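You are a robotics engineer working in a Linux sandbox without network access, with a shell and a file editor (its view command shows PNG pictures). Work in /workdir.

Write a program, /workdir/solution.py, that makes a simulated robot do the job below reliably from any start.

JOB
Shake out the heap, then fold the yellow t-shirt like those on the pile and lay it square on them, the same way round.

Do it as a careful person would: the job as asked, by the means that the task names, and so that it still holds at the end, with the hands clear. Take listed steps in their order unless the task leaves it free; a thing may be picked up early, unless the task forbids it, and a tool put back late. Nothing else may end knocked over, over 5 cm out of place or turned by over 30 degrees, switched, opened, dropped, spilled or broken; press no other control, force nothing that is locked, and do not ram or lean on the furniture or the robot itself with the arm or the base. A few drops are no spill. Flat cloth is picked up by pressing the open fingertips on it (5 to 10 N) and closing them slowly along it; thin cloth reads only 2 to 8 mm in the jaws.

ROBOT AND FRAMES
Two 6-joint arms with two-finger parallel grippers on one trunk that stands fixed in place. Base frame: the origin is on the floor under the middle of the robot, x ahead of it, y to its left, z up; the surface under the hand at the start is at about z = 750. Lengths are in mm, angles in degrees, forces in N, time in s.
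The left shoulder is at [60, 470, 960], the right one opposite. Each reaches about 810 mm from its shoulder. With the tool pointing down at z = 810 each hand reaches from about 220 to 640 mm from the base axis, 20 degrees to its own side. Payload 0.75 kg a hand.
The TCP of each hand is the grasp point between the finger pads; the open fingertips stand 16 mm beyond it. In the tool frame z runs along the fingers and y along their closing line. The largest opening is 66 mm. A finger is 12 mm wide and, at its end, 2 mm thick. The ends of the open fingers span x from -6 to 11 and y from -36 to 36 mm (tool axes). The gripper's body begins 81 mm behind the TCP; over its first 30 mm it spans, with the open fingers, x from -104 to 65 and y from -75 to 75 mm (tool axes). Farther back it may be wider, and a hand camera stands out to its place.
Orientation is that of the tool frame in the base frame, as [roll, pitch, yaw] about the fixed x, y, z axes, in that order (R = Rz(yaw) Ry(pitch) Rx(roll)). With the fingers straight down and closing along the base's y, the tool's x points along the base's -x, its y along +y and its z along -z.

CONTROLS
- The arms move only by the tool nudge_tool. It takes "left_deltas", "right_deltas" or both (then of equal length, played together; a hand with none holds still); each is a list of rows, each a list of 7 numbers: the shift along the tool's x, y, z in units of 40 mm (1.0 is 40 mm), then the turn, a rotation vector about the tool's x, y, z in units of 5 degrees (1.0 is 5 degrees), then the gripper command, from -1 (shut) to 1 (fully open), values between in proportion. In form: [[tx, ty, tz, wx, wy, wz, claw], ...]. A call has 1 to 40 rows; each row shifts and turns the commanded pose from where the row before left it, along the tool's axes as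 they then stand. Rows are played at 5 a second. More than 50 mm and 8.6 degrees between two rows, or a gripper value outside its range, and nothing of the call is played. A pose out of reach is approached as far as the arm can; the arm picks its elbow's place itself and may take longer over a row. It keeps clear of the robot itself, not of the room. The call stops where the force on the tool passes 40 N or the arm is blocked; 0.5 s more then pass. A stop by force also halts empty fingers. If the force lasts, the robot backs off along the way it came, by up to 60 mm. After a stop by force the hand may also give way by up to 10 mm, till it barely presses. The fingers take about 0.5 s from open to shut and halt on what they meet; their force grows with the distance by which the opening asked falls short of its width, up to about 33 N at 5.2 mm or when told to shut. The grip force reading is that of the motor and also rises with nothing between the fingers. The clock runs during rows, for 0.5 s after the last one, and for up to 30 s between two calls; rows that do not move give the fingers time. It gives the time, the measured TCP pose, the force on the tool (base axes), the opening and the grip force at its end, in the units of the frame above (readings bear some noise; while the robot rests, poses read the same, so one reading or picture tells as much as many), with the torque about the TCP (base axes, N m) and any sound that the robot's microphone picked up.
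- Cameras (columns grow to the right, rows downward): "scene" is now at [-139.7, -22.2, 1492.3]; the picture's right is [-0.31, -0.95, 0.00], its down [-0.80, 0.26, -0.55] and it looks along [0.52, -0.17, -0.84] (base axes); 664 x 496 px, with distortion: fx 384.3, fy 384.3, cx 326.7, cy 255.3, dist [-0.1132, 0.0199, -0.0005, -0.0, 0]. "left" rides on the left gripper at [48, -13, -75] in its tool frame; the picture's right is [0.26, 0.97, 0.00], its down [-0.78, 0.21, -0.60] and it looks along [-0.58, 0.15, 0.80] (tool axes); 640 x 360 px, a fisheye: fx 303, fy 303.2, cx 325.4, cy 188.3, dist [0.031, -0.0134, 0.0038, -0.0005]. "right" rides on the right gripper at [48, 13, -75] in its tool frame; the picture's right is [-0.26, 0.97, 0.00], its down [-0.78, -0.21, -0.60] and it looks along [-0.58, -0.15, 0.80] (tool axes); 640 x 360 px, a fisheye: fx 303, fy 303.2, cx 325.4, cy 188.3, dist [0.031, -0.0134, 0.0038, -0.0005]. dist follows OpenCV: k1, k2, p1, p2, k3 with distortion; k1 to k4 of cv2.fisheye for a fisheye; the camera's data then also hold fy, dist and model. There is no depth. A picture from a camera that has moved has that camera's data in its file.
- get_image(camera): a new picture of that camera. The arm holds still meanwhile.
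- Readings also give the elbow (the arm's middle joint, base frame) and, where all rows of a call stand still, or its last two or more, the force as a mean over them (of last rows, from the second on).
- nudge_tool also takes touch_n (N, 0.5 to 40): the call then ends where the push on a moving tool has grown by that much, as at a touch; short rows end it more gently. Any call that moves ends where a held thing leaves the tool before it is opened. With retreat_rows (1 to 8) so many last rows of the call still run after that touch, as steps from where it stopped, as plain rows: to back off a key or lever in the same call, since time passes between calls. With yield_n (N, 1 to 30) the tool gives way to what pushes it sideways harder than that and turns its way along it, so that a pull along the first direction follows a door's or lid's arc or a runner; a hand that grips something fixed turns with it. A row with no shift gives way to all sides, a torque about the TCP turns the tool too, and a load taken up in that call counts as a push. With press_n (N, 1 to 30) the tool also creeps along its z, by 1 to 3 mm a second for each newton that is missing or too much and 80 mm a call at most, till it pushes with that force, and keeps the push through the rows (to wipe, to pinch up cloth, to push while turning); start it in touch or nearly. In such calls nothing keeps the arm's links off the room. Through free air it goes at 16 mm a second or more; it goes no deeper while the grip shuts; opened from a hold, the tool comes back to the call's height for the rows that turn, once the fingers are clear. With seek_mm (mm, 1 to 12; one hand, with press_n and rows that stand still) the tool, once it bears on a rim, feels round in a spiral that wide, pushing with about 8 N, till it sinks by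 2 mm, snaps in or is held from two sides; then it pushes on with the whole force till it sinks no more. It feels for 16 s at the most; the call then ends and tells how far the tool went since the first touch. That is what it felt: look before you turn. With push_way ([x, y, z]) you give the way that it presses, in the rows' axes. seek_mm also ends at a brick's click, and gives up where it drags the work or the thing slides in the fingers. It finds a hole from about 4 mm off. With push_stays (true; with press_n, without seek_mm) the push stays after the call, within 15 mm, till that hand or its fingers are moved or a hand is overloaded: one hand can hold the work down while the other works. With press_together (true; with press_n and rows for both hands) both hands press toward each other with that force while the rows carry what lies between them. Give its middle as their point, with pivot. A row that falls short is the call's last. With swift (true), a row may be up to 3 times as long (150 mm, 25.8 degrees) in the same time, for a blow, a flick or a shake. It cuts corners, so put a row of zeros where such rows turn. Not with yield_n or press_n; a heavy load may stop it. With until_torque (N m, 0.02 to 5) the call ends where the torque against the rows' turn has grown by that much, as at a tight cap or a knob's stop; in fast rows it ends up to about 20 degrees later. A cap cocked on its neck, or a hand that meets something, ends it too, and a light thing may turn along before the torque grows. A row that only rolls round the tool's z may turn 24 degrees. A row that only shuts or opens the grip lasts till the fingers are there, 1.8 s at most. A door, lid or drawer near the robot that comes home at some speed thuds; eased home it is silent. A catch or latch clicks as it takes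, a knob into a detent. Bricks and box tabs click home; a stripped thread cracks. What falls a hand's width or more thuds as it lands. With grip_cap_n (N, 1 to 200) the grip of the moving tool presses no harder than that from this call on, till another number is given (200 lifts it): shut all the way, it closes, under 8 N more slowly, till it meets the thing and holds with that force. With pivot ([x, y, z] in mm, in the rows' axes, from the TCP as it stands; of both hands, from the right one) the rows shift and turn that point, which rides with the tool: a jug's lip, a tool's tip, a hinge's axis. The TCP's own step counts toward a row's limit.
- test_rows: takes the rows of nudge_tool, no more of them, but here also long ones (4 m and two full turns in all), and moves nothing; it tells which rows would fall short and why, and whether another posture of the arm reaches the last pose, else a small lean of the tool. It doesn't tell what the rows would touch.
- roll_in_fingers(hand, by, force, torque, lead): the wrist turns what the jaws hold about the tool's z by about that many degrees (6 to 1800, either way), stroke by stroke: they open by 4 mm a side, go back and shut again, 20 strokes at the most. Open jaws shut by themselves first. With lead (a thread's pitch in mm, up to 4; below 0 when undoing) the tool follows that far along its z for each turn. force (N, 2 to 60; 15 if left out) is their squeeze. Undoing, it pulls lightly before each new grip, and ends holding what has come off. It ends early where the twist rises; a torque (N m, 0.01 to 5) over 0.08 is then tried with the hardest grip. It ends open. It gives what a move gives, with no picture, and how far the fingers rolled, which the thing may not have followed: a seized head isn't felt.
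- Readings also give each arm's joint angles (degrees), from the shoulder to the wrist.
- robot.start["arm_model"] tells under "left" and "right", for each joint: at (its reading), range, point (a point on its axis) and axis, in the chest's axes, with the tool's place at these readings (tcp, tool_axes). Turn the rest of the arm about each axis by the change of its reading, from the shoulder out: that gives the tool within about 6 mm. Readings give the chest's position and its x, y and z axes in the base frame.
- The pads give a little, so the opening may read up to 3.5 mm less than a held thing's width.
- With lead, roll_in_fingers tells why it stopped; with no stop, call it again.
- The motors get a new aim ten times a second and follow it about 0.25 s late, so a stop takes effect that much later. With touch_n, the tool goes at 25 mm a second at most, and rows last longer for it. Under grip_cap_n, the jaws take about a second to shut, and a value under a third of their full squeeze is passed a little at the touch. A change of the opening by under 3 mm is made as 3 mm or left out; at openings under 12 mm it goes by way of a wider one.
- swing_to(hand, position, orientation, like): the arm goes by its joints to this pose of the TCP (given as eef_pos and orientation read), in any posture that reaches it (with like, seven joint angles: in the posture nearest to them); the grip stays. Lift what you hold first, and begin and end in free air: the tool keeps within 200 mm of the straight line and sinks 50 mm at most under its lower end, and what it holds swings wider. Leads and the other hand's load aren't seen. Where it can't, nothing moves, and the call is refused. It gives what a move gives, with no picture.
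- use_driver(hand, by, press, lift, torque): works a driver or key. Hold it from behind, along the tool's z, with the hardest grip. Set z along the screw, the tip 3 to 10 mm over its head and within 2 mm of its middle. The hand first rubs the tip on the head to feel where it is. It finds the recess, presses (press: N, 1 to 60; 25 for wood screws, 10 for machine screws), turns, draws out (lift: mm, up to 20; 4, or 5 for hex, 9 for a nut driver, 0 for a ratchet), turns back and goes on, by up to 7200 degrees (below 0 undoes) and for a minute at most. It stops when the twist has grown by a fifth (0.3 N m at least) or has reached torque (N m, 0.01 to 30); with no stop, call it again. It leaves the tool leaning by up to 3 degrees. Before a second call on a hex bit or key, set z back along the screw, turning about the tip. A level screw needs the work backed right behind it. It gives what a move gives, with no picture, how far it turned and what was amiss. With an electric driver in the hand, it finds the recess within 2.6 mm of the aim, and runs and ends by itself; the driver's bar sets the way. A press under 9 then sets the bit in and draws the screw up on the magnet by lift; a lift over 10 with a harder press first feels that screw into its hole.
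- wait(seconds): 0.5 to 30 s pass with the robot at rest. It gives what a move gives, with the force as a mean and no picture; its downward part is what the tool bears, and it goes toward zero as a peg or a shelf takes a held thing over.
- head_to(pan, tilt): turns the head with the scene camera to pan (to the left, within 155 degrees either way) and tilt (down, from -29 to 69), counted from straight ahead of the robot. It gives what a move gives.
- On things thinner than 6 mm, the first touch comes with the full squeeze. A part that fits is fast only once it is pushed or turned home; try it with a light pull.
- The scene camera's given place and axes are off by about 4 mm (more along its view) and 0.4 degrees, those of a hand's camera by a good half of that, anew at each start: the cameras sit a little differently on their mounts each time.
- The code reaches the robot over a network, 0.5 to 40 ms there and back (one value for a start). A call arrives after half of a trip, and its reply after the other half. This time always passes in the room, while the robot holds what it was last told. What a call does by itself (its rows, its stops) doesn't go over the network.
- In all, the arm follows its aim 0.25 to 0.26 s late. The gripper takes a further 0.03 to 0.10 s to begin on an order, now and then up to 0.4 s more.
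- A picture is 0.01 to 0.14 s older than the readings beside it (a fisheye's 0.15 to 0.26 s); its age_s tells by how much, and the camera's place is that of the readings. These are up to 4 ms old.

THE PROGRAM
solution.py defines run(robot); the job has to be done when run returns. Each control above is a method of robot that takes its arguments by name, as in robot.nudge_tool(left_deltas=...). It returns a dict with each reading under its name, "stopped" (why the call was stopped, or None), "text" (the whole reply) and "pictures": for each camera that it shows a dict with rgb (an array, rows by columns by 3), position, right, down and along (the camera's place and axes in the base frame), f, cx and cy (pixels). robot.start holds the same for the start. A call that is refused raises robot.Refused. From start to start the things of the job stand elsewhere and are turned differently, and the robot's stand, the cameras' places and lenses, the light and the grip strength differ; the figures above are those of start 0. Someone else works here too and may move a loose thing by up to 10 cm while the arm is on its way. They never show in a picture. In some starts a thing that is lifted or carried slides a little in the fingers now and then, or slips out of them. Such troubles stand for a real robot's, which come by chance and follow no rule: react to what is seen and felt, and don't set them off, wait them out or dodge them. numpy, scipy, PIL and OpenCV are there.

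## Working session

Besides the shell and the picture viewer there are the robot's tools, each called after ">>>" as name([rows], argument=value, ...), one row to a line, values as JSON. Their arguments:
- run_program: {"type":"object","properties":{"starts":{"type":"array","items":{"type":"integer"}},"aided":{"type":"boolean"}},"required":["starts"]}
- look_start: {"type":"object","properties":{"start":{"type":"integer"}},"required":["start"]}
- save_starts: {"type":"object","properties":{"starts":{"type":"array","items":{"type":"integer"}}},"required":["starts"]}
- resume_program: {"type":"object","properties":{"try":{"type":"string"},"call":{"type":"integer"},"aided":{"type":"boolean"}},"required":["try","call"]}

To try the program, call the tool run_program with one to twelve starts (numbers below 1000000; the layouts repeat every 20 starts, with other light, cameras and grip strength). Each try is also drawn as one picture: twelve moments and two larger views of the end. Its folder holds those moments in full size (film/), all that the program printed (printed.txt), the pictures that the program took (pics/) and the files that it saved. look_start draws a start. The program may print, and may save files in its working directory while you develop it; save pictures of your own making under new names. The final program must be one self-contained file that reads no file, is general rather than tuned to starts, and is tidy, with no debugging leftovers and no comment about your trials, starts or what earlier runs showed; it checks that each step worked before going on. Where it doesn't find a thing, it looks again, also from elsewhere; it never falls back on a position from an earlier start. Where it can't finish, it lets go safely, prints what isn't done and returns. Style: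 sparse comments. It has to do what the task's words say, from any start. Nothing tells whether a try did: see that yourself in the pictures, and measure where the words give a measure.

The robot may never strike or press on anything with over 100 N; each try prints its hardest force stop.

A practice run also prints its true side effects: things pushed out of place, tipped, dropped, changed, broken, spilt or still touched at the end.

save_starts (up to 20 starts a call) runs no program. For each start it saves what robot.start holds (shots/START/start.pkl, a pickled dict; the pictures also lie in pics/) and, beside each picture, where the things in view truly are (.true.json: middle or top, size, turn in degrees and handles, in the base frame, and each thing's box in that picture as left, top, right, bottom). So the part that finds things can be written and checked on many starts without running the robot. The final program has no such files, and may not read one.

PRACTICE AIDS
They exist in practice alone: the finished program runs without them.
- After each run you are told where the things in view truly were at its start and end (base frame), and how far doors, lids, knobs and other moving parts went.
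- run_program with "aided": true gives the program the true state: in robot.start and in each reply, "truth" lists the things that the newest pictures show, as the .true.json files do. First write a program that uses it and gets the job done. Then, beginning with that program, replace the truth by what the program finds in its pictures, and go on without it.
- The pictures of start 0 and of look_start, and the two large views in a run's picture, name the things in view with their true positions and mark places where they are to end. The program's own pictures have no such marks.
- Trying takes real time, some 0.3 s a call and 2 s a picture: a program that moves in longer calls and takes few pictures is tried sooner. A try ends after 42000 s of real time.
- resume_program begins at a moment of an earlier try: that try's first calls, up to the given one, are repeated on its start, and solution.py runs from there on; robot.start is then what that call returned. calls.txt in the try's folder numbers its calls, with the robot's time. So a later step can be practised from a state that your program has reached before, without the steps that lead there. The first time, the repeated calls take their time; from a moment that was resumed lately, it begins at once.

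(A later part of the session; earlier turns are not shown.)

```bash
cd /workdir; cat m/d_job.py; cat m/dbg.py m/build.py
```

```text
# ---------------------------------------------------------------- the job

HEM = np.array([640., 5])
FLAT_SHIRT = np.array([(10, 165), (-270, 165), (-290, 205), (-430, 205),
                       (-430, -205), (-290, -205), (-270, -165), (10, -165)])


def pair(middle, half, z, pitch, a=0):
    return {h: outward(h, v3(middle + SIDE[h] * half * dirv(a + 90), z), pitch) for h in HANDS}


def other(h):
    return HANDS[h == 'left']


class Job:
    def __init__(self, robot):
        self.robot, self.arms = robot, Arms(robot)
        self.board = self.home = self.pic = self.mask = None
        self.thick, self.pushed, self.laid = 8, False, False

    def survey(self, thick=8):
        """Finds the board and the shirt with the hands out of the way, turning the head if one is missing."""
        for pan in (None, -20, 20, 0):
            if pan is not None:
                self.robot.head_to(pan=pan, tilt=50)
            pic = self.arms.picture()
            board = find_board(pic, self.board)
            print('board', board, 'true', self.robot.true('shirt board'))  #D
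            if board is None:
                continue
            self.board = board
            if not self.pushed:
                self.home = board
            if self.laid:
                self.pic, self.mask = pic, np.zeros(GRID.shape[:2], np.uint8)
                return None
            if shirt_mask(pic, board, TABLE).any():
                return self.look(thick, pic)
        raise Trouble('the shirt or the pile is not in sight')

    def look(self, thick, pic=None):
        self.pic, self.thick = pic or self.arms.picture(), thick
        self.mask = shirt_mask(self.pic, self.board, TABLE + thick / 2)
        if not self.mask.any():
            raise Trouble('the shirt is not in sight')
        return outline(self.mask)

    # -- the board

    def slide_board(self, goal, there, thick):
        """Pushes the board toward goal(board, free) till there(board) holds, and tells whether it does."""
        for _ in range(7):
            self.survey(thick)
            free = clearance(self.mask)
            plan = not there(self.board) and plan_stroke(self.board, goal(self.board, free), free)
            print('goal', goal(self.board, free), 'plan', plan and (plan[0][0], plan[0][-1], plan[1:]))  #D
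            if not plan:
                break
            self.pushed = True
            stroke(self.arms, *plan)
            self.arms.park()
        return there(self.board)

    def make_room(self):
        area = np.zeros(GRID.shape[:2], np.uint8)
        room = clearance(cv2.fillPoly(area, [to_px(HEM + FLAT_SHIRT).astype(np.int32)], 1))
        return self.slide_board(lambda board, _: aside(board, room), lambda Q: room(placed(Q, RIM)).min() > 6, 24)

    def push_back(self):
        if self.pushed and not self.slide_board(lambda *_: self.home, lambda Q: miss(Q, self.home) < 24, 24):
            if miss(self.board, self.home) > 42:
                raise Trouble('the pile is not back in its place')

    # -- gripping

    def hover(self, targets, opening, gap):
        self.arms.move(*[{h: fit(h, v3(p, z) - gap * R[:, 2], R, opening) for h, (p, R) in targets.items()}
                         for z in (855, TABLE + 20 + gap / 3)])

    def line_up(self, targets, opening):
        """Hovers over the targets (hand: place, orientation) and corrects them by the hands' cameras."""
        self.hover(targets, opening, 60)
        fixed = {}
        for h, (p, R) in targets.items():
            pic = self.arms.picture(h)
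            edge = edge_points(self.pic, self.mask, self.thick, pic['position'])
            off = hand_offset(pic, self.arms.pose(h)[0], *edge)
            print('   align', h, off)  #D
            fixed[h] = p - off[:2], rot(off[3:] * [1, 1, 0], -1) @ R
        return fixed

    def pinch(self, targets, opening, level):
        """Presses the open fingertips on the cloth and closes them along it; returns the hands left empty."""
        arms, down, slope = self.arms, {}, {}
        for h, (p, R) in targets.items():
            R = fit(h, v3(p, 742), R)[1]
            slope[h] = abs(R[2, 1]) / 2 + .02
            down[h] = v3(p, level + slope[h] * opening), R, opening
        arms.move({h: (p + [0, 0, 28], R, w) for h, (p, R, w) in down.items()}, dict(down, step=20), touching=True)
        for before, after in ((opening, 16), (16, 0)):
            arms.press(targets)
            closing = {h: by((0, 0, -2 - slope[h] * (before - after)), after) for h in targets}
            arms.move(dict(closing, rows=1 + (before - after) // 16), touching=True)
        arms.move(each(by((0, 0, 2), 0), targets))
        return [h for h in targets if not arms.holds(h)]

    def take(self, targets, inward, opening, level=750):
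        """Pinches with both hands; an empty one tries again farther in. Returns where they took hold."""
        targets, empty = dict(targets), HANDS
        for _ in range(3):
            empty = self.pinch({h: targets[h] for h in empty}, opening, level)
            if not empty:
                return {h: p for h, (p, _) in targets.items()}
            self.arms.move(each(by((0, 0, 14), 20), empty), each(by((0, 0, 30), opening), empty))
            targets.update({h: (targets[h][0] + 8 * inward[h], targets[h][1]) for h in empty})
        raise Trouble('the fingers caught no cloth')

    def take_tips(self, tips, opening, z):
        """tips gives each hand a point of the outline, the way it points and the grip's offset from it."""
        targets = {h: (p + offset, outward(h, v3(p + offset, 742), 15)[1]) for h, (p, _, offset) in tips.items()}
        self.hover(targets, 50, 24)
        for h, (p, way, offset) in tips.items():
            tip = find_tip(self.arms.picture(h), p, way, z)
            print('   tip', h, p, tip)  #D
            if tip is None:
                raise Trouble('the shirt is not where it was seen')
            targets[h] = tip + offset, targets[h][1]
        G = self.take(targets, {h: offset / np.linalg.norm(offset) for h, (_, _, offset) in tips.items()}, opening)
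        self.arms.move(each(by((0, 0, 90))))
        self.still_held()
        return np.linalg.norm(G['left'] - G['right']) / 2

    def still_held(self):
        if not all(self.arms.holds(h) for h in HANDS):
            raise Trouble('the cloth slipped from a hand')

    def stretch(self, middle, half, z, pitch, step):
        """Moves the hands apart till the cloth holds them back; returns half their distance."""
        arms = self.arms
        arms.move(pair(middle, half, z, pitch))
        while half < 290:
            half += step
            arms.move(pair(middle, half, z, pitch))
            self.still_held()
            pull = (arms.lag('right') - arms.lag('left'))[1]
            if pull > 16:
                return half - (pull - 8) / 2
        return half

    def set_down(self):
        """Lays down whatever the hands hold and clears them."""
        arms = self.arms
        holding = [h for h in HANDS if arms.holds(h)]
        arms.move(each(by((0, 0, 30)), [h for h in HANDS if h not in holding] or HANDS))
        if holding:
            arms.move({h: outward(h, v3(arms.aim[h][0], min(arms.aim[h][0][2], 830)), 10) for h in holding})
        arms.move(each(by(opening=30)), each(by((0, 0, 70), back=30)))
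        arms.park()

    # -- spreading

    def hang_by_ends(self, C):
        """Stretches the cloth between its two farthest ends and lays it down with the lower edge away from the robot."""
        arms, y = self.arms, HEM[1] + 65
        half = self.take_tips(far_ends(C), 36, TABLE + 8)
        half = self.stretch((480, y), half + 40, 1200, 55, 30)
        arms.move(pair((620, y), half, 1100, 55), pair((290, y), half, 790, 0))
        self.still_held()
        arms.move(each(by(opening=40)), each(by((0, 0, 25), back=50)), each(by((0, 0, 45))))
        arms.park()

    def shake_by_hem(self, C, a):
        """Shakes the shirt by the corners of its hem and draws it out flat, hem away from the robot."""
        arms = self.arms
        half = self.take_tips(hem_corners(C, a), 38, TABLE + 3)
        half = self.stretch(HEM - [270, 0], half - 10, 1230, 45, 12) - 4

        def at(u, z, pitch=30):
            return pair(HEM + [u, 0], half, z, pitch)
        arms.move(*[leg for z in (1300, 1190, 1300, 1190) for leg in (at(-270, z, 45), {})], at(-270, 1240, 45),
                  swift=True)
        arms.move(at(-420, 1200), {}, at(-380, 1120), at(-60, 830), at(0, 768))
        self.still_held()
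        arms.move(each(by(opening=24)), each(by((22, 0, 8))), each(by((0, 0, 60), back=20)))
        arms.park()

    def spread(self):
        """Returns the frame of the shirt once it lies flat on its front."""
        for _ in range(7):
            room = self.make_room()
            C = outline(self.mask)
            score, a = find_hem(C)
            print('hem', score * 100, a, 'area', self.mask.sum() * RES ** 2 / 1000, 'room', room)  #D
            try:
                if score < .75:
                    self.hang_by_ends(C)
                    continue
                C = self.look(8, self.pic)
                origin, a = strip_frame(C, a, (30, 180))
                u, _ = local(C, origin, a)
                if abs(a) < 10 and np.linalg.norm(origin - HEM) < 40 and u.min() < -405 and self.mask.sum() > 31000:
                    return origin, a
                self.shake_by_hem(C, a)
            except Trouble as trouble:
                print('Trying again:', trouble)
                print(traceback.format_exc())  #D
                self.set_down()
        raise Trouble('the shirt would not lie flat')

    # -- folding

    def fold_side(self, far, origin, a, at_hem=77, at_sleeve=94):
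        """Folds one side in: the hand of that side takes the hem's corner, the other one the sleeve."""
        arms, near = self.arms, other(far)
        e, n = dirv(a), SIDE[far] * dirv(a + 90)
        u, v = local(self.look(8), origin, a)
        edge = {far: half_width(u, SIDE[far] * v, -35), near: half_width(u, SIDE[far] * v, -310)}
        along = {far: -30, near: -310}
        grip = {far: edge[far] - 4, near: min(edge[near] - 14, 190)}
        grip[near] -= np.clip(distance(near, origin - 310 * e + grip[near] * n) - 725, 0, 40)
        inner = {far: grip[far] - 16, near: grip[near] - 8}
        crease = {far: at_hem, near: at_sleeve}
        start = {h: origin + along[h] * e + grip[h] * n for h in HANDS}
        pitches = np.array([tool(a, t) for t in range(41)])
        turn = {far: pitches[reachable(far, v3(origin - 22 * e + 10 * n, 770), pitches).argmax()],
                near: outward(near, v3(start[near], 742))[1]}
        targets = self.line_up({h: (start[h], turn[h]) for h in HANDS}, 32)
        G = self.take(targets, {h: -n for h in HANDS}, 32)

        def at(h, f, rise, z):
            way = (2 * crease[h] + 18 - inner[h] - grip[h]) * n + 8 * (h == far) * e
            p = v3(G[h] + f * way, z + rise * min(.85 * (inner[h] - crease[h]), 62))
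            return fit(h, p, targets[h][1]) if h == far else outward(h, p, 22)
        arms.move(*[dict({h: at(h, *point) for h in HANDS}, step=30)
                    for point in ((.12, .6, 752), (.4, 1, 755), (.75, 1, 755), (1, 0, 768))])
        self.still_held()
        arms.move(each(by(opening=22)), {far: by(v3(-28 * n, 5)), near: by(v3(-15 * n, 12))}, each(by((0, 0, 80))))
        arms.park()

    def fold_half(self, a, want=219):
        """Carries the hem up to the shoulders, turning the hands over with it."""
        arms = self.arms
        C = self.look(14)
        origin, a = strip_frame(C, a)
        (e, n), (u, v) = axes(a), local(C, origin, a)
        print('strip', origin, a, [round(half_width(u, s * v, t)) for t in (-28, -120, -215, -310, -385) for s in (1, -1)])  #D
        targets = {h: (origin - 28 * e + SIDE[h] * (half_width(u, SIDE[h] * v, -28) - 18) * n, sideways(h, a, 15, 180))
                   for h in HANDS}
        G = self.take(self.line_up(targets, 50), {h: -SIDE[h] * n for h in HANDS}, 50, 758)

        def at(u, z, tilt, roll):
            return dict({h: fit(h, v3(G[h] + (u + 28) * e, z), sideways(h, a, tilt, roll)) for h in HANDS}, step=36)
        arms.move(at(-28, 810, 25, 170), at(-28, 925, 45, 120))
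        self.still_held()
        u, v = local(self.look(14), origin, a)
        top = u[abs(v) < 62].min()
        hem = top + 52
        arms.move(at(hem * .4, 905, 50, 90), at(hem * .78, 860, 45, 55), at(hem * .96, 815, 40, 40), at(hem, 783, 36, 36))
        for _ in range(2):
            self.still_held()
            u, v = local(self.look(30), origin, a)
            length = np.median(u[(abs(v) < 55) & (u > top + 150)]) - top
            print('top', top, 'length', length)  #D
            if abs(length - want) < 5:
                break
            hem += 1.5 * np.clip(want - length, -15, 15)
            arms.move(at(hem, 788, 36, 36), at(hem, 783, 36, 36))
        arms.move(each(by((0, 0, 5), 22), rows=2), dict({h: by(v3(SIDE[h] * 42 * n, 4)) for h in HANDS}, step=16),
                  each(by((0, 0, 60), back=30)))
        arms.park()
        return a

    def turn_onto_pile(self, a, opening=60):
        """Lifts the packet by its fold, sets the collar on the pile's far end and lays it down chest up."""
        arms, C = self.arms, outline(self.mask)
        middle, a = packet_frame(C, a)
        (e, n), (u, v) = axes(a), local(C, middle, a)
        top, grip = u[abs(v) < 62].min(), np.median(u[(u > 60) & (abs(v) < 55)]) + 2 - opening / 2
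        half = {h: half_width(u, SIDE[h] * v, grip - 11) - 22 for h in HANDS}
        print('packet', middle, a, 'top', top, 'end', grip + 28, [round(half_width(u, s * v, t)) for t in (-70, -30, 20, 70) for s in (1, -1)])  #D

        def hand(h, a, side=0):
            return tool(a - SIDE[h] * 90, 26 + 4 * SIDE[h], SIDE[h] * side)
        targets = {h: (middle + grip * e + SIDE[h] * half[h] * n, hand(h, a)) for h in HANDS}
        G = self.take(self.line_up(targets, opening), {h: -SIDE[h] * n for h in HANDS}, opening, 760)
        offset = {h: G[h] - middle - grip * e + 2 * SIDE[h] * n for h in HANDS}
        drop = grip - top

        def at(origin, b, u, z, side=0):
            return dict({h: fit(h, v3(origin + u * dirv(b) + turned(offset[h], b - a), z), hand(h, b, side))
                         for h in HANDS}, step=36)
        arms.move(*[at(middle, a, grip - f * drop, z) for f, z in
                    ((.02, 800), (.25, 765 + .65 * drop), (.6, 775 + drop), (.6, 850 + drop))])
        self.still_held()
        pile, b = self.board[:2], self.board[2]
        arms.move(at(pile, b, 135, 850 + drop), {}, {}, at(pile, b, 132, 822 + drop))
        arms.picture()  #D
        self.still_held()
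        arms.move(*[at(pile, b, 135 - 180 * f, 812 + k * drop, -20 * f) for f, k in ((.2, .9), (.52, .68), (.84, .35), (1, .05))])
        arms.picture(); arms.picture('left'); arms.picture('right')  #D
        arms.move(each(by(v3(-4 * dirv(b)), 26), rows=2), each(by(v3(-20 * dirv(b), 4)), step=14),
                  each(by((0, 0, 70), back=30)))
        arms.park()
        self.laid = True

    def do(self):
        self.robot.head_to(pan=0, tilt=50)
        self.arms.park()
        origin, a = self.spread()
        for h in ('right', 'left'):
            self.fold_side(h, origin, a)
        a = self.fold_half(a)
        if not self.slide_board(dock, lambda Q: stretch_of_left(Q) < 775, 24) and stretch_of_left(self.board) > 800:
            raise Trouble('the pile could not be brought within reach of both hands')
        self.turn_onto_pile(a)
        self.push_back()
        inspect(self)  #D


def run(robot):
    robot = Spy(robot)  #D
    job = Job(robot)
    try:
        job.do()
    except Trouble as trouble:
        print('Not done:', trouble)
        print(traceback.format_exc())  #D
        job.set_down()

# ---------------------------------------------------------------- development only
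import time, sys, traceback
LOG = open('log.txt', 'w')
def print(*a):
    LOG.write(' '.join(str(np.round(x, 1)) if isinstance(x, (float, np.floating, np.ndarray)) else str(x) for x in a) + '\n'); LOG.flush()
KNOWN = ('clock', 'left_', 'right_', 'chest', 'head pan', 'left joints allow', 'right joints allow')
class Spy:
    def __init__(s, robot):
        s.r = robot; s.start = robot.start; s.Refused = robot.Refused; s.n = 0; s.truth = robot.start.get('truth'); s.arms = None
    def __getattr__(s, name):
        def call(**k):
            f = sys._getframe(1); tags = []
            while f and f.f_code.co_name != 'run':
                if f.f_code.co_name not in ('move', 'picture', '<dictcomp>', '<listcomp>', 'call'): tags.append(f.f_code.co_name)
                if isinstance(f.f_locals.get('self'), Arms): s.arms = f.f_locals['self']
                f = f.f_back
            t = time.time(); r = getattr(s.r, name)(**k); s.n += name != 'get_image' or 1
            if r.get('truth') and (name != 'get_image' or k['camera'] == 'scene'): s.truth = r['truth']
            print(f'#{s.n}', name, '<'.join(tags[:3]) + ('.' + k['camera'][0] if name == 'get_image' else ''), 'dt %.0f' % (time.time() - t), time.strftime('%H:%M'), 'clock', r.get('clock'), 'stop', r.get('stopped'))
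            for l in r['text'].split('\n'):
                if not l.startswith(KNOWN) and l != 'taken': print('    TEXT', l)
            for h in HANDS:
                if h + '_deltas' not in k and k.get('hand') != h or 'left_eef_pos' not in r: continue
                R = Rot.from_euler('xyz', r[h + '_orientation'], degrees=True).as_matrix(); p = r[h + '_eef_pos'] + TIP * R[:, 2]
                print('   ', h[0], p.round().astype(int).tolist(), 'lag', (p - s.arms.aim[h][0]).round().astype(int).tolist(), 'F', np.round(r[h + '_contact_force']).astype(int).tolist(), 'w', r[h + '_gripper_width'], 'q', np.round(r[h + '_joint angles'][4:]).astype(int).tolist())
            if name == 'get_image' and k['camera'] == 'scene':
                for t in r.get('truth', []) or []:
                    if t.get('name') == 't-shirt': print('    T', np.array(t['own_corners'], int).tolist(), t['neck'], t['lies_open'], t['top_z'])
            return r
        return call
    def thing(s, name):
        return max((t for t in s.truth if t['name'] == name), key=lambda t: t['centre'][2])
    def true(s, name):
        if not any(t['name'] == name for t in s.truth or []): return None
        t = s.thing(name)
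        return np.array([*t['centre'][:2], wrap(t['yaw'] + 90)])

def inspect(job):
    arms = job.arms; b = job.board
    for s in (-1, 1):
        p = v3(b[:2] + s * 70 * dirv(b[2] + 90) + 30 * dirv(b[2]), 990)
        arms.move({'right': outward('right', p, 0, 66)}, swift=True); arms.picture('right')
    arms.park(); arms.picture()
import sys
parts=['a_base','b_vis','b2_board','c_push','d_job']
T=[open(f'/workdir/m/{p}.py').read() for p in parts]
if sys.argv[1]=='final':
    s='\n'.join(l for l in ''.join(T).split('\n') if not l.endswith('#D'))
else:
    s=''.join(T[:-1])+open('/workdir/m/dbg.py').read()+T[-1]+''.join('\n'+open(f).read() for f in sys.argv[2:])
open('/workdir/solution.py','w').write(s)
```

```bash
cd /workdir; cat m/res.py m/pic.py m/lab.py m/dry.py; python3 m/res.py 025; ls runs | tail -30; ls runs/025_start3 runs/025_start3/pics runs/025_start3/film
```

```text
"""python3 m/res.py RUN : top views of the end state on the pile"""
import sys,re; sys.path.insert(0,'/workdir/m')
from lab import *
n=lib('a_base','b_vis','b2_board'); T=[]
def top(pic,z,c,a,half=(150,130),k=1.2,box=(114.5,94.5)):
    e,nn=n['axes'](a); U,V=np.meshgrid(np.arange(half[0],-half[0],-1/k),np.arange(half[1],-half[1],-1/k),indexing='ij')
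    im=n['sample'](pic,np.array(c)+U[...,None]*e+V[...,None]*nn,z)[...,::-1].astype(np.uint8).copy()
    for d,col in ((0,(0,0,255)),(25,(255,0,0))):
        cv2.rectangle(im,(int(k*(half[1]-box[1]-d)),int(k*(half[0]-box[0]-d))),(int(k*(half[1]+box[1]+d)),int(k*(half[0]+box[0]+d))),col,1)
    return im
for d in sorted(sum([glob.glob(f'/workdir/runs/{r}_start*') for r in sys.argv[1:]],[]),key=lambda d:(d.split('/')[-1][:3],int(d.split('start')[-1]))):
    L=open(d+'/log.txt').read()
    if 'inspect' not in L: continue
    S=sorted(glob.glob(d+'/pics/*scene.png')); R=sorted(glob.glob(d+'/pics/*right.png'))
    b=np.array(re.findall(r'^board \[(.*?)\]',L,re.M)[-1].split(),float)
    im=top(load(S[-1]),815,b[:2],b[2]); cv2.putText(im,d.split('/')[-1],(5,15),0,.5,(255,0,0),2)
    raw=[cv2.resize(cv2.imread(f)[:300,100:560],(276,180)) for f in R[-2:]]
    T.append(np.hstack([im,np.vstack(raw)]))
mont(T,3)
"""python3 m/pic.py cols size RUN_START:tagregex[:k][@x0,x1,y0,y1] ... ; tag as in log, k-th match (default all)"""
import sys,re; sys.path.insert(0,'/workdir/m')
from lab import *
def pics(run,tag):
    d='/workdir/runs/%s_start%s'%tuple(run.split('_'))
    G=[l.split()[2] for l in open(d+'/log.txt') if re.match(r'#\d+ get_image',l)]
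    F=sorted(glob.glob(d+'/pics/*.png')); F=F[len(F)-len(G):]
    return [f for f,g in zip(F,G) if re.search(tag,g)]
if __name__=='__main__':
    cols,size=int(sys.argv[1]),int(sys.argv[2]); T=[]
    for it in sys.argv[3:]:
        it,*c=it.split('@'); runs,tag,*k=it.split(':'); r,ss=runs.split('_')
        for s in ss.split(','):
            F=pics(r+'_'+s,tag)
            if k: F=[F[int(i)] if -len(F)<=int(i)<len(F) else None for i in k[0].split(',')]
            for f in F:
                im=cv2.imread(f) if f else np.zeros((496,664,3),np.uint8)
                if c and (not f or 'scene' in f): x0,x1,y0,y1=map(int,c[0].split(',')); im=im[y0:y1,x0:x1]
                q=size/max(im.shape[:2]); im=cv2.resize(im,None,fx=q,fy=q,interpolation=cv2.INTER_CUBIC if q>1 else cv2.INTER_AREA)
                cv2.putText(im,f'{s} {f.split("/")[-1][:5] if f else ""}',(4,14),0,.5,(255,0,0),2); T.append(im)
    H=max(t.shape[0] for t in T); mont([cv2.copyMakeBorder(t,0,H-t.shape[0],0,size-t.shape[1],0) for t in T],cols)
import sys,json,glob,cv2,pickle,numpy as np
def lib(*parts):
    ns={}; exec(''.join(open(f'/workdir/m/{p}.py').read() for p in parts),ns); return ns
def load(f):
    d=json.load(open(f[:-4]+'.json')); d={k:(np.array(v) if isinstance(v,list) else v) for k,v in d.items()}
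    d['rgb']=cv2.imread(f)[...,::-1].copy(); return d
def truth(s,name):
    T=json.load(open(glob.glob(f'/workdir/shots/{s}/pics/*scene*.true.json')[0]))
    T=T if isinstance(T,list) else T['things']
    t=[t for t in T if t['name']==name]
    return max(t,key=lambda t:t['centre'][2]) if t else None
def mont(T,cols,path='/workdir/tmp/o.png'):
    T=list(T)+[np.zeros_like(T[0])]*(-len(T)%cols)
    cv2.imwrite(path,np.vstack([np.hstack(T[i:i+cols]) for i in range(0,len(T),cols)]))
import sys,os,importlib.util; sys.path[:0]=['/workdir','/workdir/m']
os.chdir('/workdir/tmp')
sp=importlib.util.spec_from_file_location('fk','/workdir/m/fake.py'); fk=importlib.util.module_from_spec(sp); sp.loader.exec_module(fk)
import solution as so, numpy as np, cv2, time
def place(q,o,a): return np.array(o)+q[:,:1]*so.dirv(a)+q[:,1:]*so.dirv(a+90)
def sym(L): return np.array(L+[(u,-v) for u,v in L[::-1]],float)
AFTER_A=sym([(0,157),(-170,157),(-190,230),(-270,230)])
FLAT=sym([(0,157),(-260,157),(-300,230),(-370,210),(-432,50)])
STRIP=sym([(0,78),(-412,88),(-428,50),(-415,1)])
PACK=sym([(-152,95),(-352,88),(-371,50),(-358,1)])
real=so.shirt_mask
for s in map(int,sys.argv[1:]):
    f=fk.Fake(s); st={'k':0}; rng=np.random.default_rng(s); A=rng.uniform(-4,4); O=so.HEM+rng.uniform(-10,10,2)+[6,0]
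    def sm(pic,pile,z):
        if st['k']==0: return real(pic,st['b0'],z)
        q={1:place(AFTER_A,(520,80),rng.uniform(-1,1)-15),2:place(FLAT,O,A),3:place(STRIP,O,A),4:place(PACK,O,A)}[st['k']]
        m=np.zeros((len(so.XS),len(so.YS)),np.uint8); cv2.fillPoly(m,[so.to_px(q).astype(np.int32)],1); return m
    so.shirt_mask=sm; so.hand_offset=lambda *a:np.zeros(6); so.find_tip=lambda pic,g,w,z:g
    def board(pic=None,last=None):
        t=[t for t in f.truth if t['name']=='shirt board'][0]; return np.array([*t['centre'][:2],so.wrap(t['yaw']+90)])
    so.find_board=board; st['b0']=board()
    def stroke(arms,K,h,p,o=so.__dict__.setdefault('o_stroke',so.stroke)):
        o(arms,K,h,p); b=board(); d=K[-1,2]-K[0,2]; c=K[-1,:2]+so.turned(b[:2]-K[0,:2],d)+rng.normal(0,7,2); d+=rng.normal(0,3)
        print('   stroke',st['k'],h,p,np.round(b),'->',np.round(c),round(b[2]+d),'left',round(so.stretch_of_left(np.r_[c,b[2]+d])))
        for t in f.truth[1:]: t['centre'][:2]=c; t['yaw']=b[2]+d-90
    so.stroke=stroke
    def stage(name,k):
        o=so.__dict__.setdefault('o_'+name,getattr(so.Job,name))
        def g(self,*a,**kw):
            if name=='fold_half': st['k']=3
            r=o(self,*a,**kw); st['k']=k; return r
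        setattr(so.Job,name,g)
    for name,k in (('hang_by_ends',1),('shake_by_hem',2),('fold_half',4)): stage(name,k)
    so.Job.stretch=lambda self,m,half,z,p,step:(self.arms.move(so.pair(m,230 if step>20 else 152,z,p)),230 if step>20 else 152)[1]
    t0=time.time(); so.run(f); print(s,'time',round(f.t),'cpu',round(time.time()-t0),[l.strip().split(', in ')[-1] for l in open('log.txt') if 'SHORT' in l or 'Not done' in l or 'again' in l or 'File' in l]); os.system('cp log.txt last.txt'); so.LOG.truncate(0); so.LOG.seek(0)
008_start8
008_start9
009_start3
010_start15
011_start3
012_start3
013_start3
014_start3
015_start3
016_start3
017_start3
018_start3
019_start3
020_start3
021_start3
022_start3
023_start3
024_start3
025_start0
025_start1
025_start12
025_start15
025_start18
025_start19
025_start2
025_start3
025_start5
025_start7
025_start8
025_start9
runs/025_start3:
calls.txt
film
film.png
log.txt
pics
printed.txt
solution.py

runs/025_start3/film:
00_0s.png
01_13s.png
02_35s.png
03_50s.png
04_68s.png
05_79s.png
06_97s.png
07_104s.png
08_120s.png
09_138s.png
10_161s.png
11_164s.png

runs/025_start3/pics:
000_left.json
000_left.png
000_right.json
000_right.png
000_scene.json
000_scene.png
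003_scene.json
003_scene.png
005_left.json
005_left.png
006_right.json
006_right.png
025_scene.json
025_scene.png
027_left.json
027_left.png
028_right.json
028_right.png
049_scene.json
049_scene.png
050_scene.json
050_scene.png
052_left.json
052_left.png
053_right.json
053_right.png
067_scene.json
067_scene.png
069_left.json
069_left.png
070_right.json
070_right.png
085_scene.json
085_scene.png
087_left.json
087_left.png
088_right.json
088_right.png
099_scene.json
099_scene.png
101_scene.json
101_scene.png
103_scene.json
103_scene.png
106_scene.json
106_scene.png
118_scene.json
118_scene.png
120_left.json
120_left.png
121_right.json
121_right.png
135_scene.json
135_scene.png
137_scene.json
137_scene.png
138_left.json
138_left.png
139_right.json
139_right.png
142_scene.json
142_scene.png
157_scene.json
157_scene.png
159_right.json
159_right.png
161_right.json
161_right.png
163_scene.json
163_scene.png
```

View /workdir/tmp/o.png

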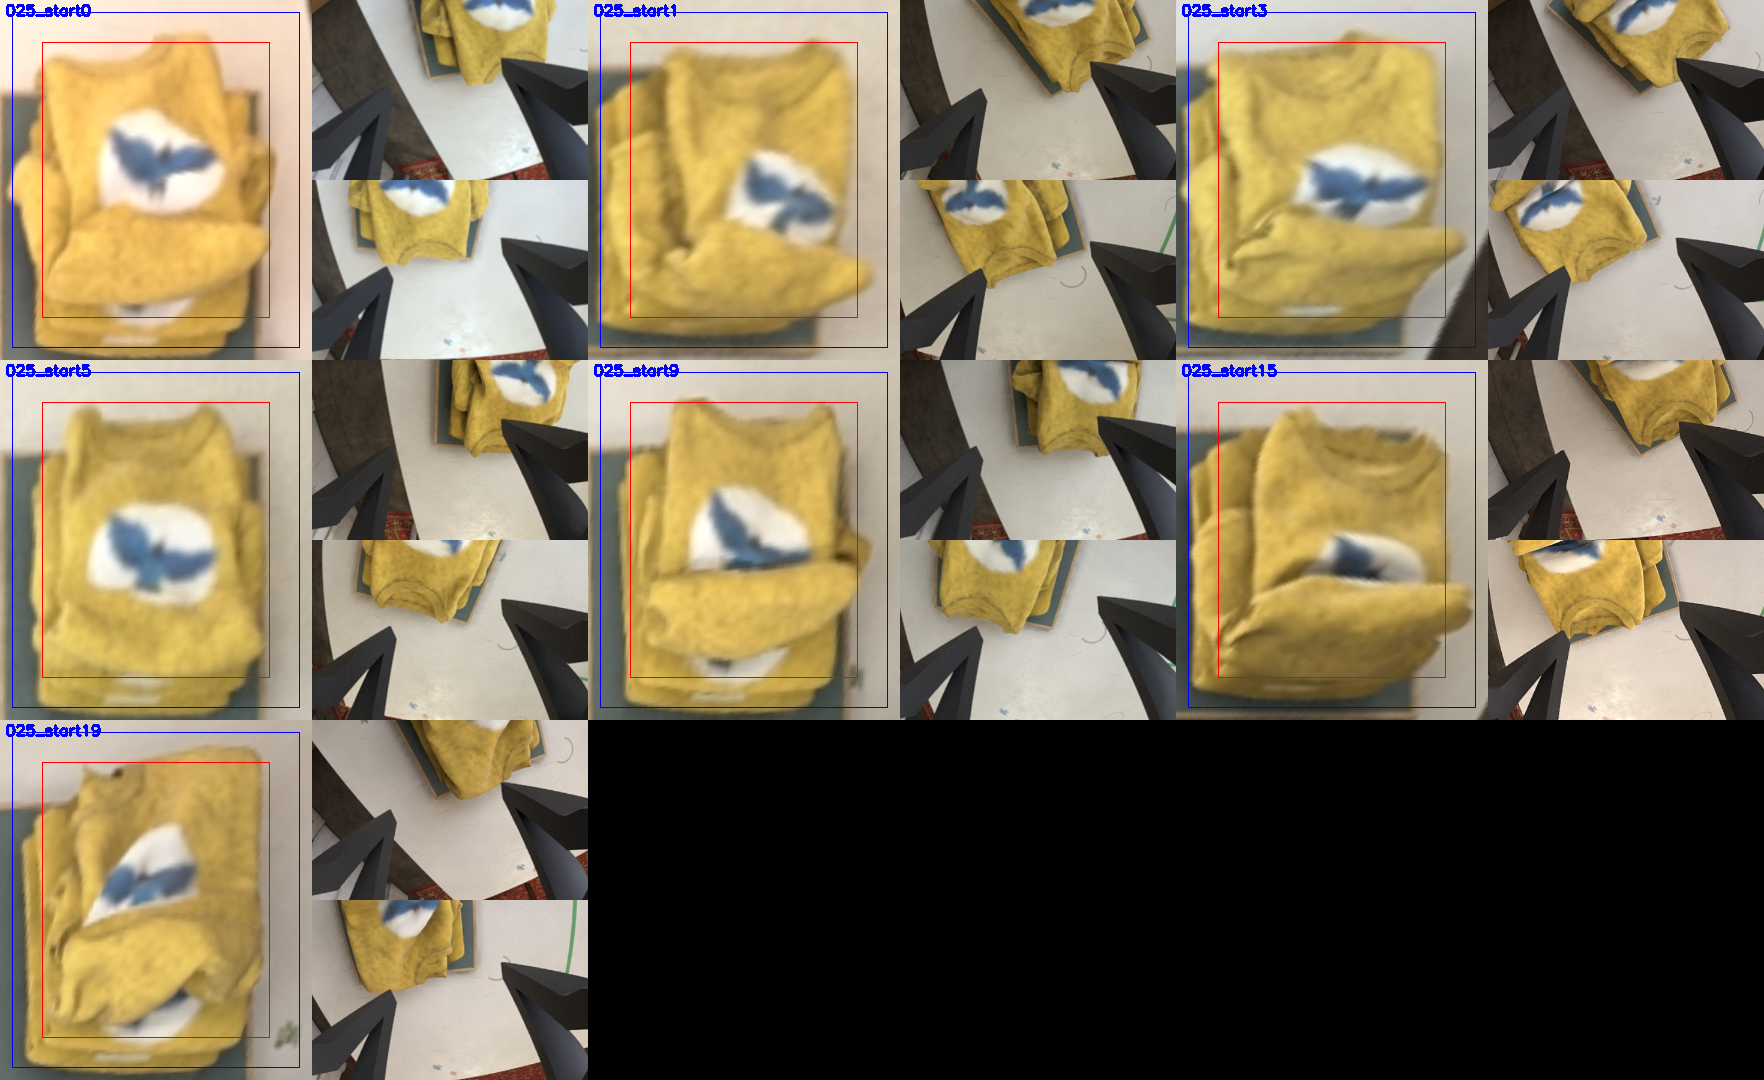

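```bash
cd /workdir; python3 m/pic.py 4 480 '025_3,5,9:turn_onto_pile' ; cat runs/025_start3/printed.txt | head; sed -n '/^packet/,/push_back/p' runs/025_start5/log.txt | head -90
```

```text
packet [398.8  -4.9] 2.0 top -118.3 end 110.2 [83, 86, 94, 94, 92, 92, 89, 90]
#116 nudge_tool hover<line_up<turn_onto_pile dt 6 10:55 clock 143.7 stop None
    l [481, 93, 848] lag [4, -2, 6] F [2, -1, 4] w 59.7 q [32, 50, -74]
    r [486, -91, 848] lag [2, 1, 2] F [-1, -1, 2] w 60.0 q [22, 60, -66]
#117 get_image line_up<turn_onto_pile<do.l dt 3 10:55 clock None stop None
   align left [-8.6 -4.3  0.3 -2.   2.4 -0.4]
#118 get_image line_up<turn_onto_pile<do.r dt 2 10:55 clock None stop None
   align right [-4.8 -8.1  0.2  1.2  2.1  2.2]
#119 nudge_tool pinch<take<turn_onto_pile dt 15 10:55 clock 145.1 stop None
    l [486, 69, 766] lag [-1, 0, 3] F [-10, 8, 6] w 59.7 q [32, 42, -74]
    r [486, -60, 763] lag [-2, 1, 1] F [-9, -6, 4] w 60.0 q [20, 52, -65]
#120 nudge_tool press<pinch<take dt 21 10:56 clock 145.8 stop None
    l [488, 67, 765] lag [1, -2, 7] F [-6, 5, 8] w 59.7 q [32, 41, -74]
    r [487, -58, 763] lag [0, 4, 6] F [-4, -3, 7] w 60.4 q [21, 51, -66]
#121 nudge_tool press<pinch<take dt 17 10:56 clock 146.5 stop None
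    l [488, 67, 766] lag [2, -3, 9] F [-3, 2, 8] w 59.7 q [33, 41, -75]
    r [489, -57, 762] lag [2, 5, 9] F [0, 0, 8] w 60.4 q [21, 50, -66]
#122 nudge_tool pinch<take<turn_onto_pile dt 28 10:57 clock 147.6 stop None
    l [488, 65, 764] lag [2, -5, 11] F [-9, 7, 9] w 15.2 q [32, 41, -75]
    r [490, -56, 760] lag [3, 7, 11] F [0, 1, 8] w 16.0 q [21, 50, -66]
#123 nudge_tool pinch<take<turn_onto_pile dt 30 10:57 clock 148.5 stop None
    l [490, 65, 763] lag [4, -5, 14] F [-5, 4, 11] w 8.0 q [33, 40, -75]
    r [490, -56, 760] lag [4, 7, 13] F [2, 2, 10] w 8.4 q [21, 49, -66]
#124 nudge_tool pinch<take<turn_onto_pile dt 20 10:57 clock 149.2 stop None
    l [490, 65, 763] lag [4, -5, 12] F [0, 0, 9] w 8.0 q [33, 40, -75]
    r [490, -56, 760] lag [4, 7, 11] F [1, 2, 8] w 8.7 q [21, 49, -66]
#125 nudge_tool turn_onto_pile<do dt 69 10:58 clock 152.0 stop None
    l [363, 66, 1037] lag [-3, -1, -13] F [0, 0, -5] w 7.6 q [21, 68, -48]
    r [368, -66, 1035] lag [0, 1, -15] F [1, 3, -4] w 8.4 q [16, 79, -48]
#126 nudge_tool turn_onto_pile<do dt 61 11:00 clock 154.7 stop None
    l [475, -165, 1024] lag [-3, 0, 1] F [3, -3, 3] w 7.2 q [16, 34, -22]
    r [526, -281, 1012] lag [0, 8, -11] F [16, 6, 4] w 8.4 q [23, 102, -97]
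#127 get_image turn_onto_pile<do.s dt 2 11:00 clock None stop None
    T [[459, -190, 861], [512, -282, 860], [503, -260, 919], [480, -185, 942]] [512.0, -200.0, 826.0] 0.1 1046.0
#128 nudge_tool turn_onto_pile<do dt 63 11:01 clock 157.0 stop None
    l [323, -230, 827] lag [9, 3, 5] F [-7, 17, 6] w 7.2 q [28, 37, -17]
    r [365, -350, 826] lag [2, 9, 4] F [1, 2, 6] w 8.0 q [18, 74, -109]
#129 get_image turn_onto_pile<do.s dt 1 11:01 clock None stop None
    T [[390, -191, 812], [437, -330, 814], [390, -308, 819], [362, -239, 825]] [480.0, -231.0, 805.0] 0.2 853.0
#130 get_image turn_onto_pile<do.l dt 2 11:01 clock None stop None
#131 get_image turn_onto_pile<do.r dt 2 11:01 clock None stop None
#132 nudge_tool turn_onto_pile<do dt 52 11:02 clock 159.0 stop None
    l [292, -221, 896] lag [1, -1, -20] F [9, -19, -2] w 25.5 q [25, 39, -11]
    r [351, -371, 915] lag [-3, 3, -7] F [0, 1, -4] w 25.8 q [17, 89, -106]
#133 nudge_tool park<turn_onto_pile<do dt 12 11:02 clock 160.9 stop None
    l [290, 499, 1025] lag [0, -1, -5] F [-5, 0, -4] w 45.6 q [1, 87, -18]
    r [289, -496, 1025] lag [-1, 4, -5] F [2, 1, -2] w 46.0 q [1, 88, -19]
#134 get_image survey<slide_board<push_back.s dt 1 11:02 clock None stop None
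```

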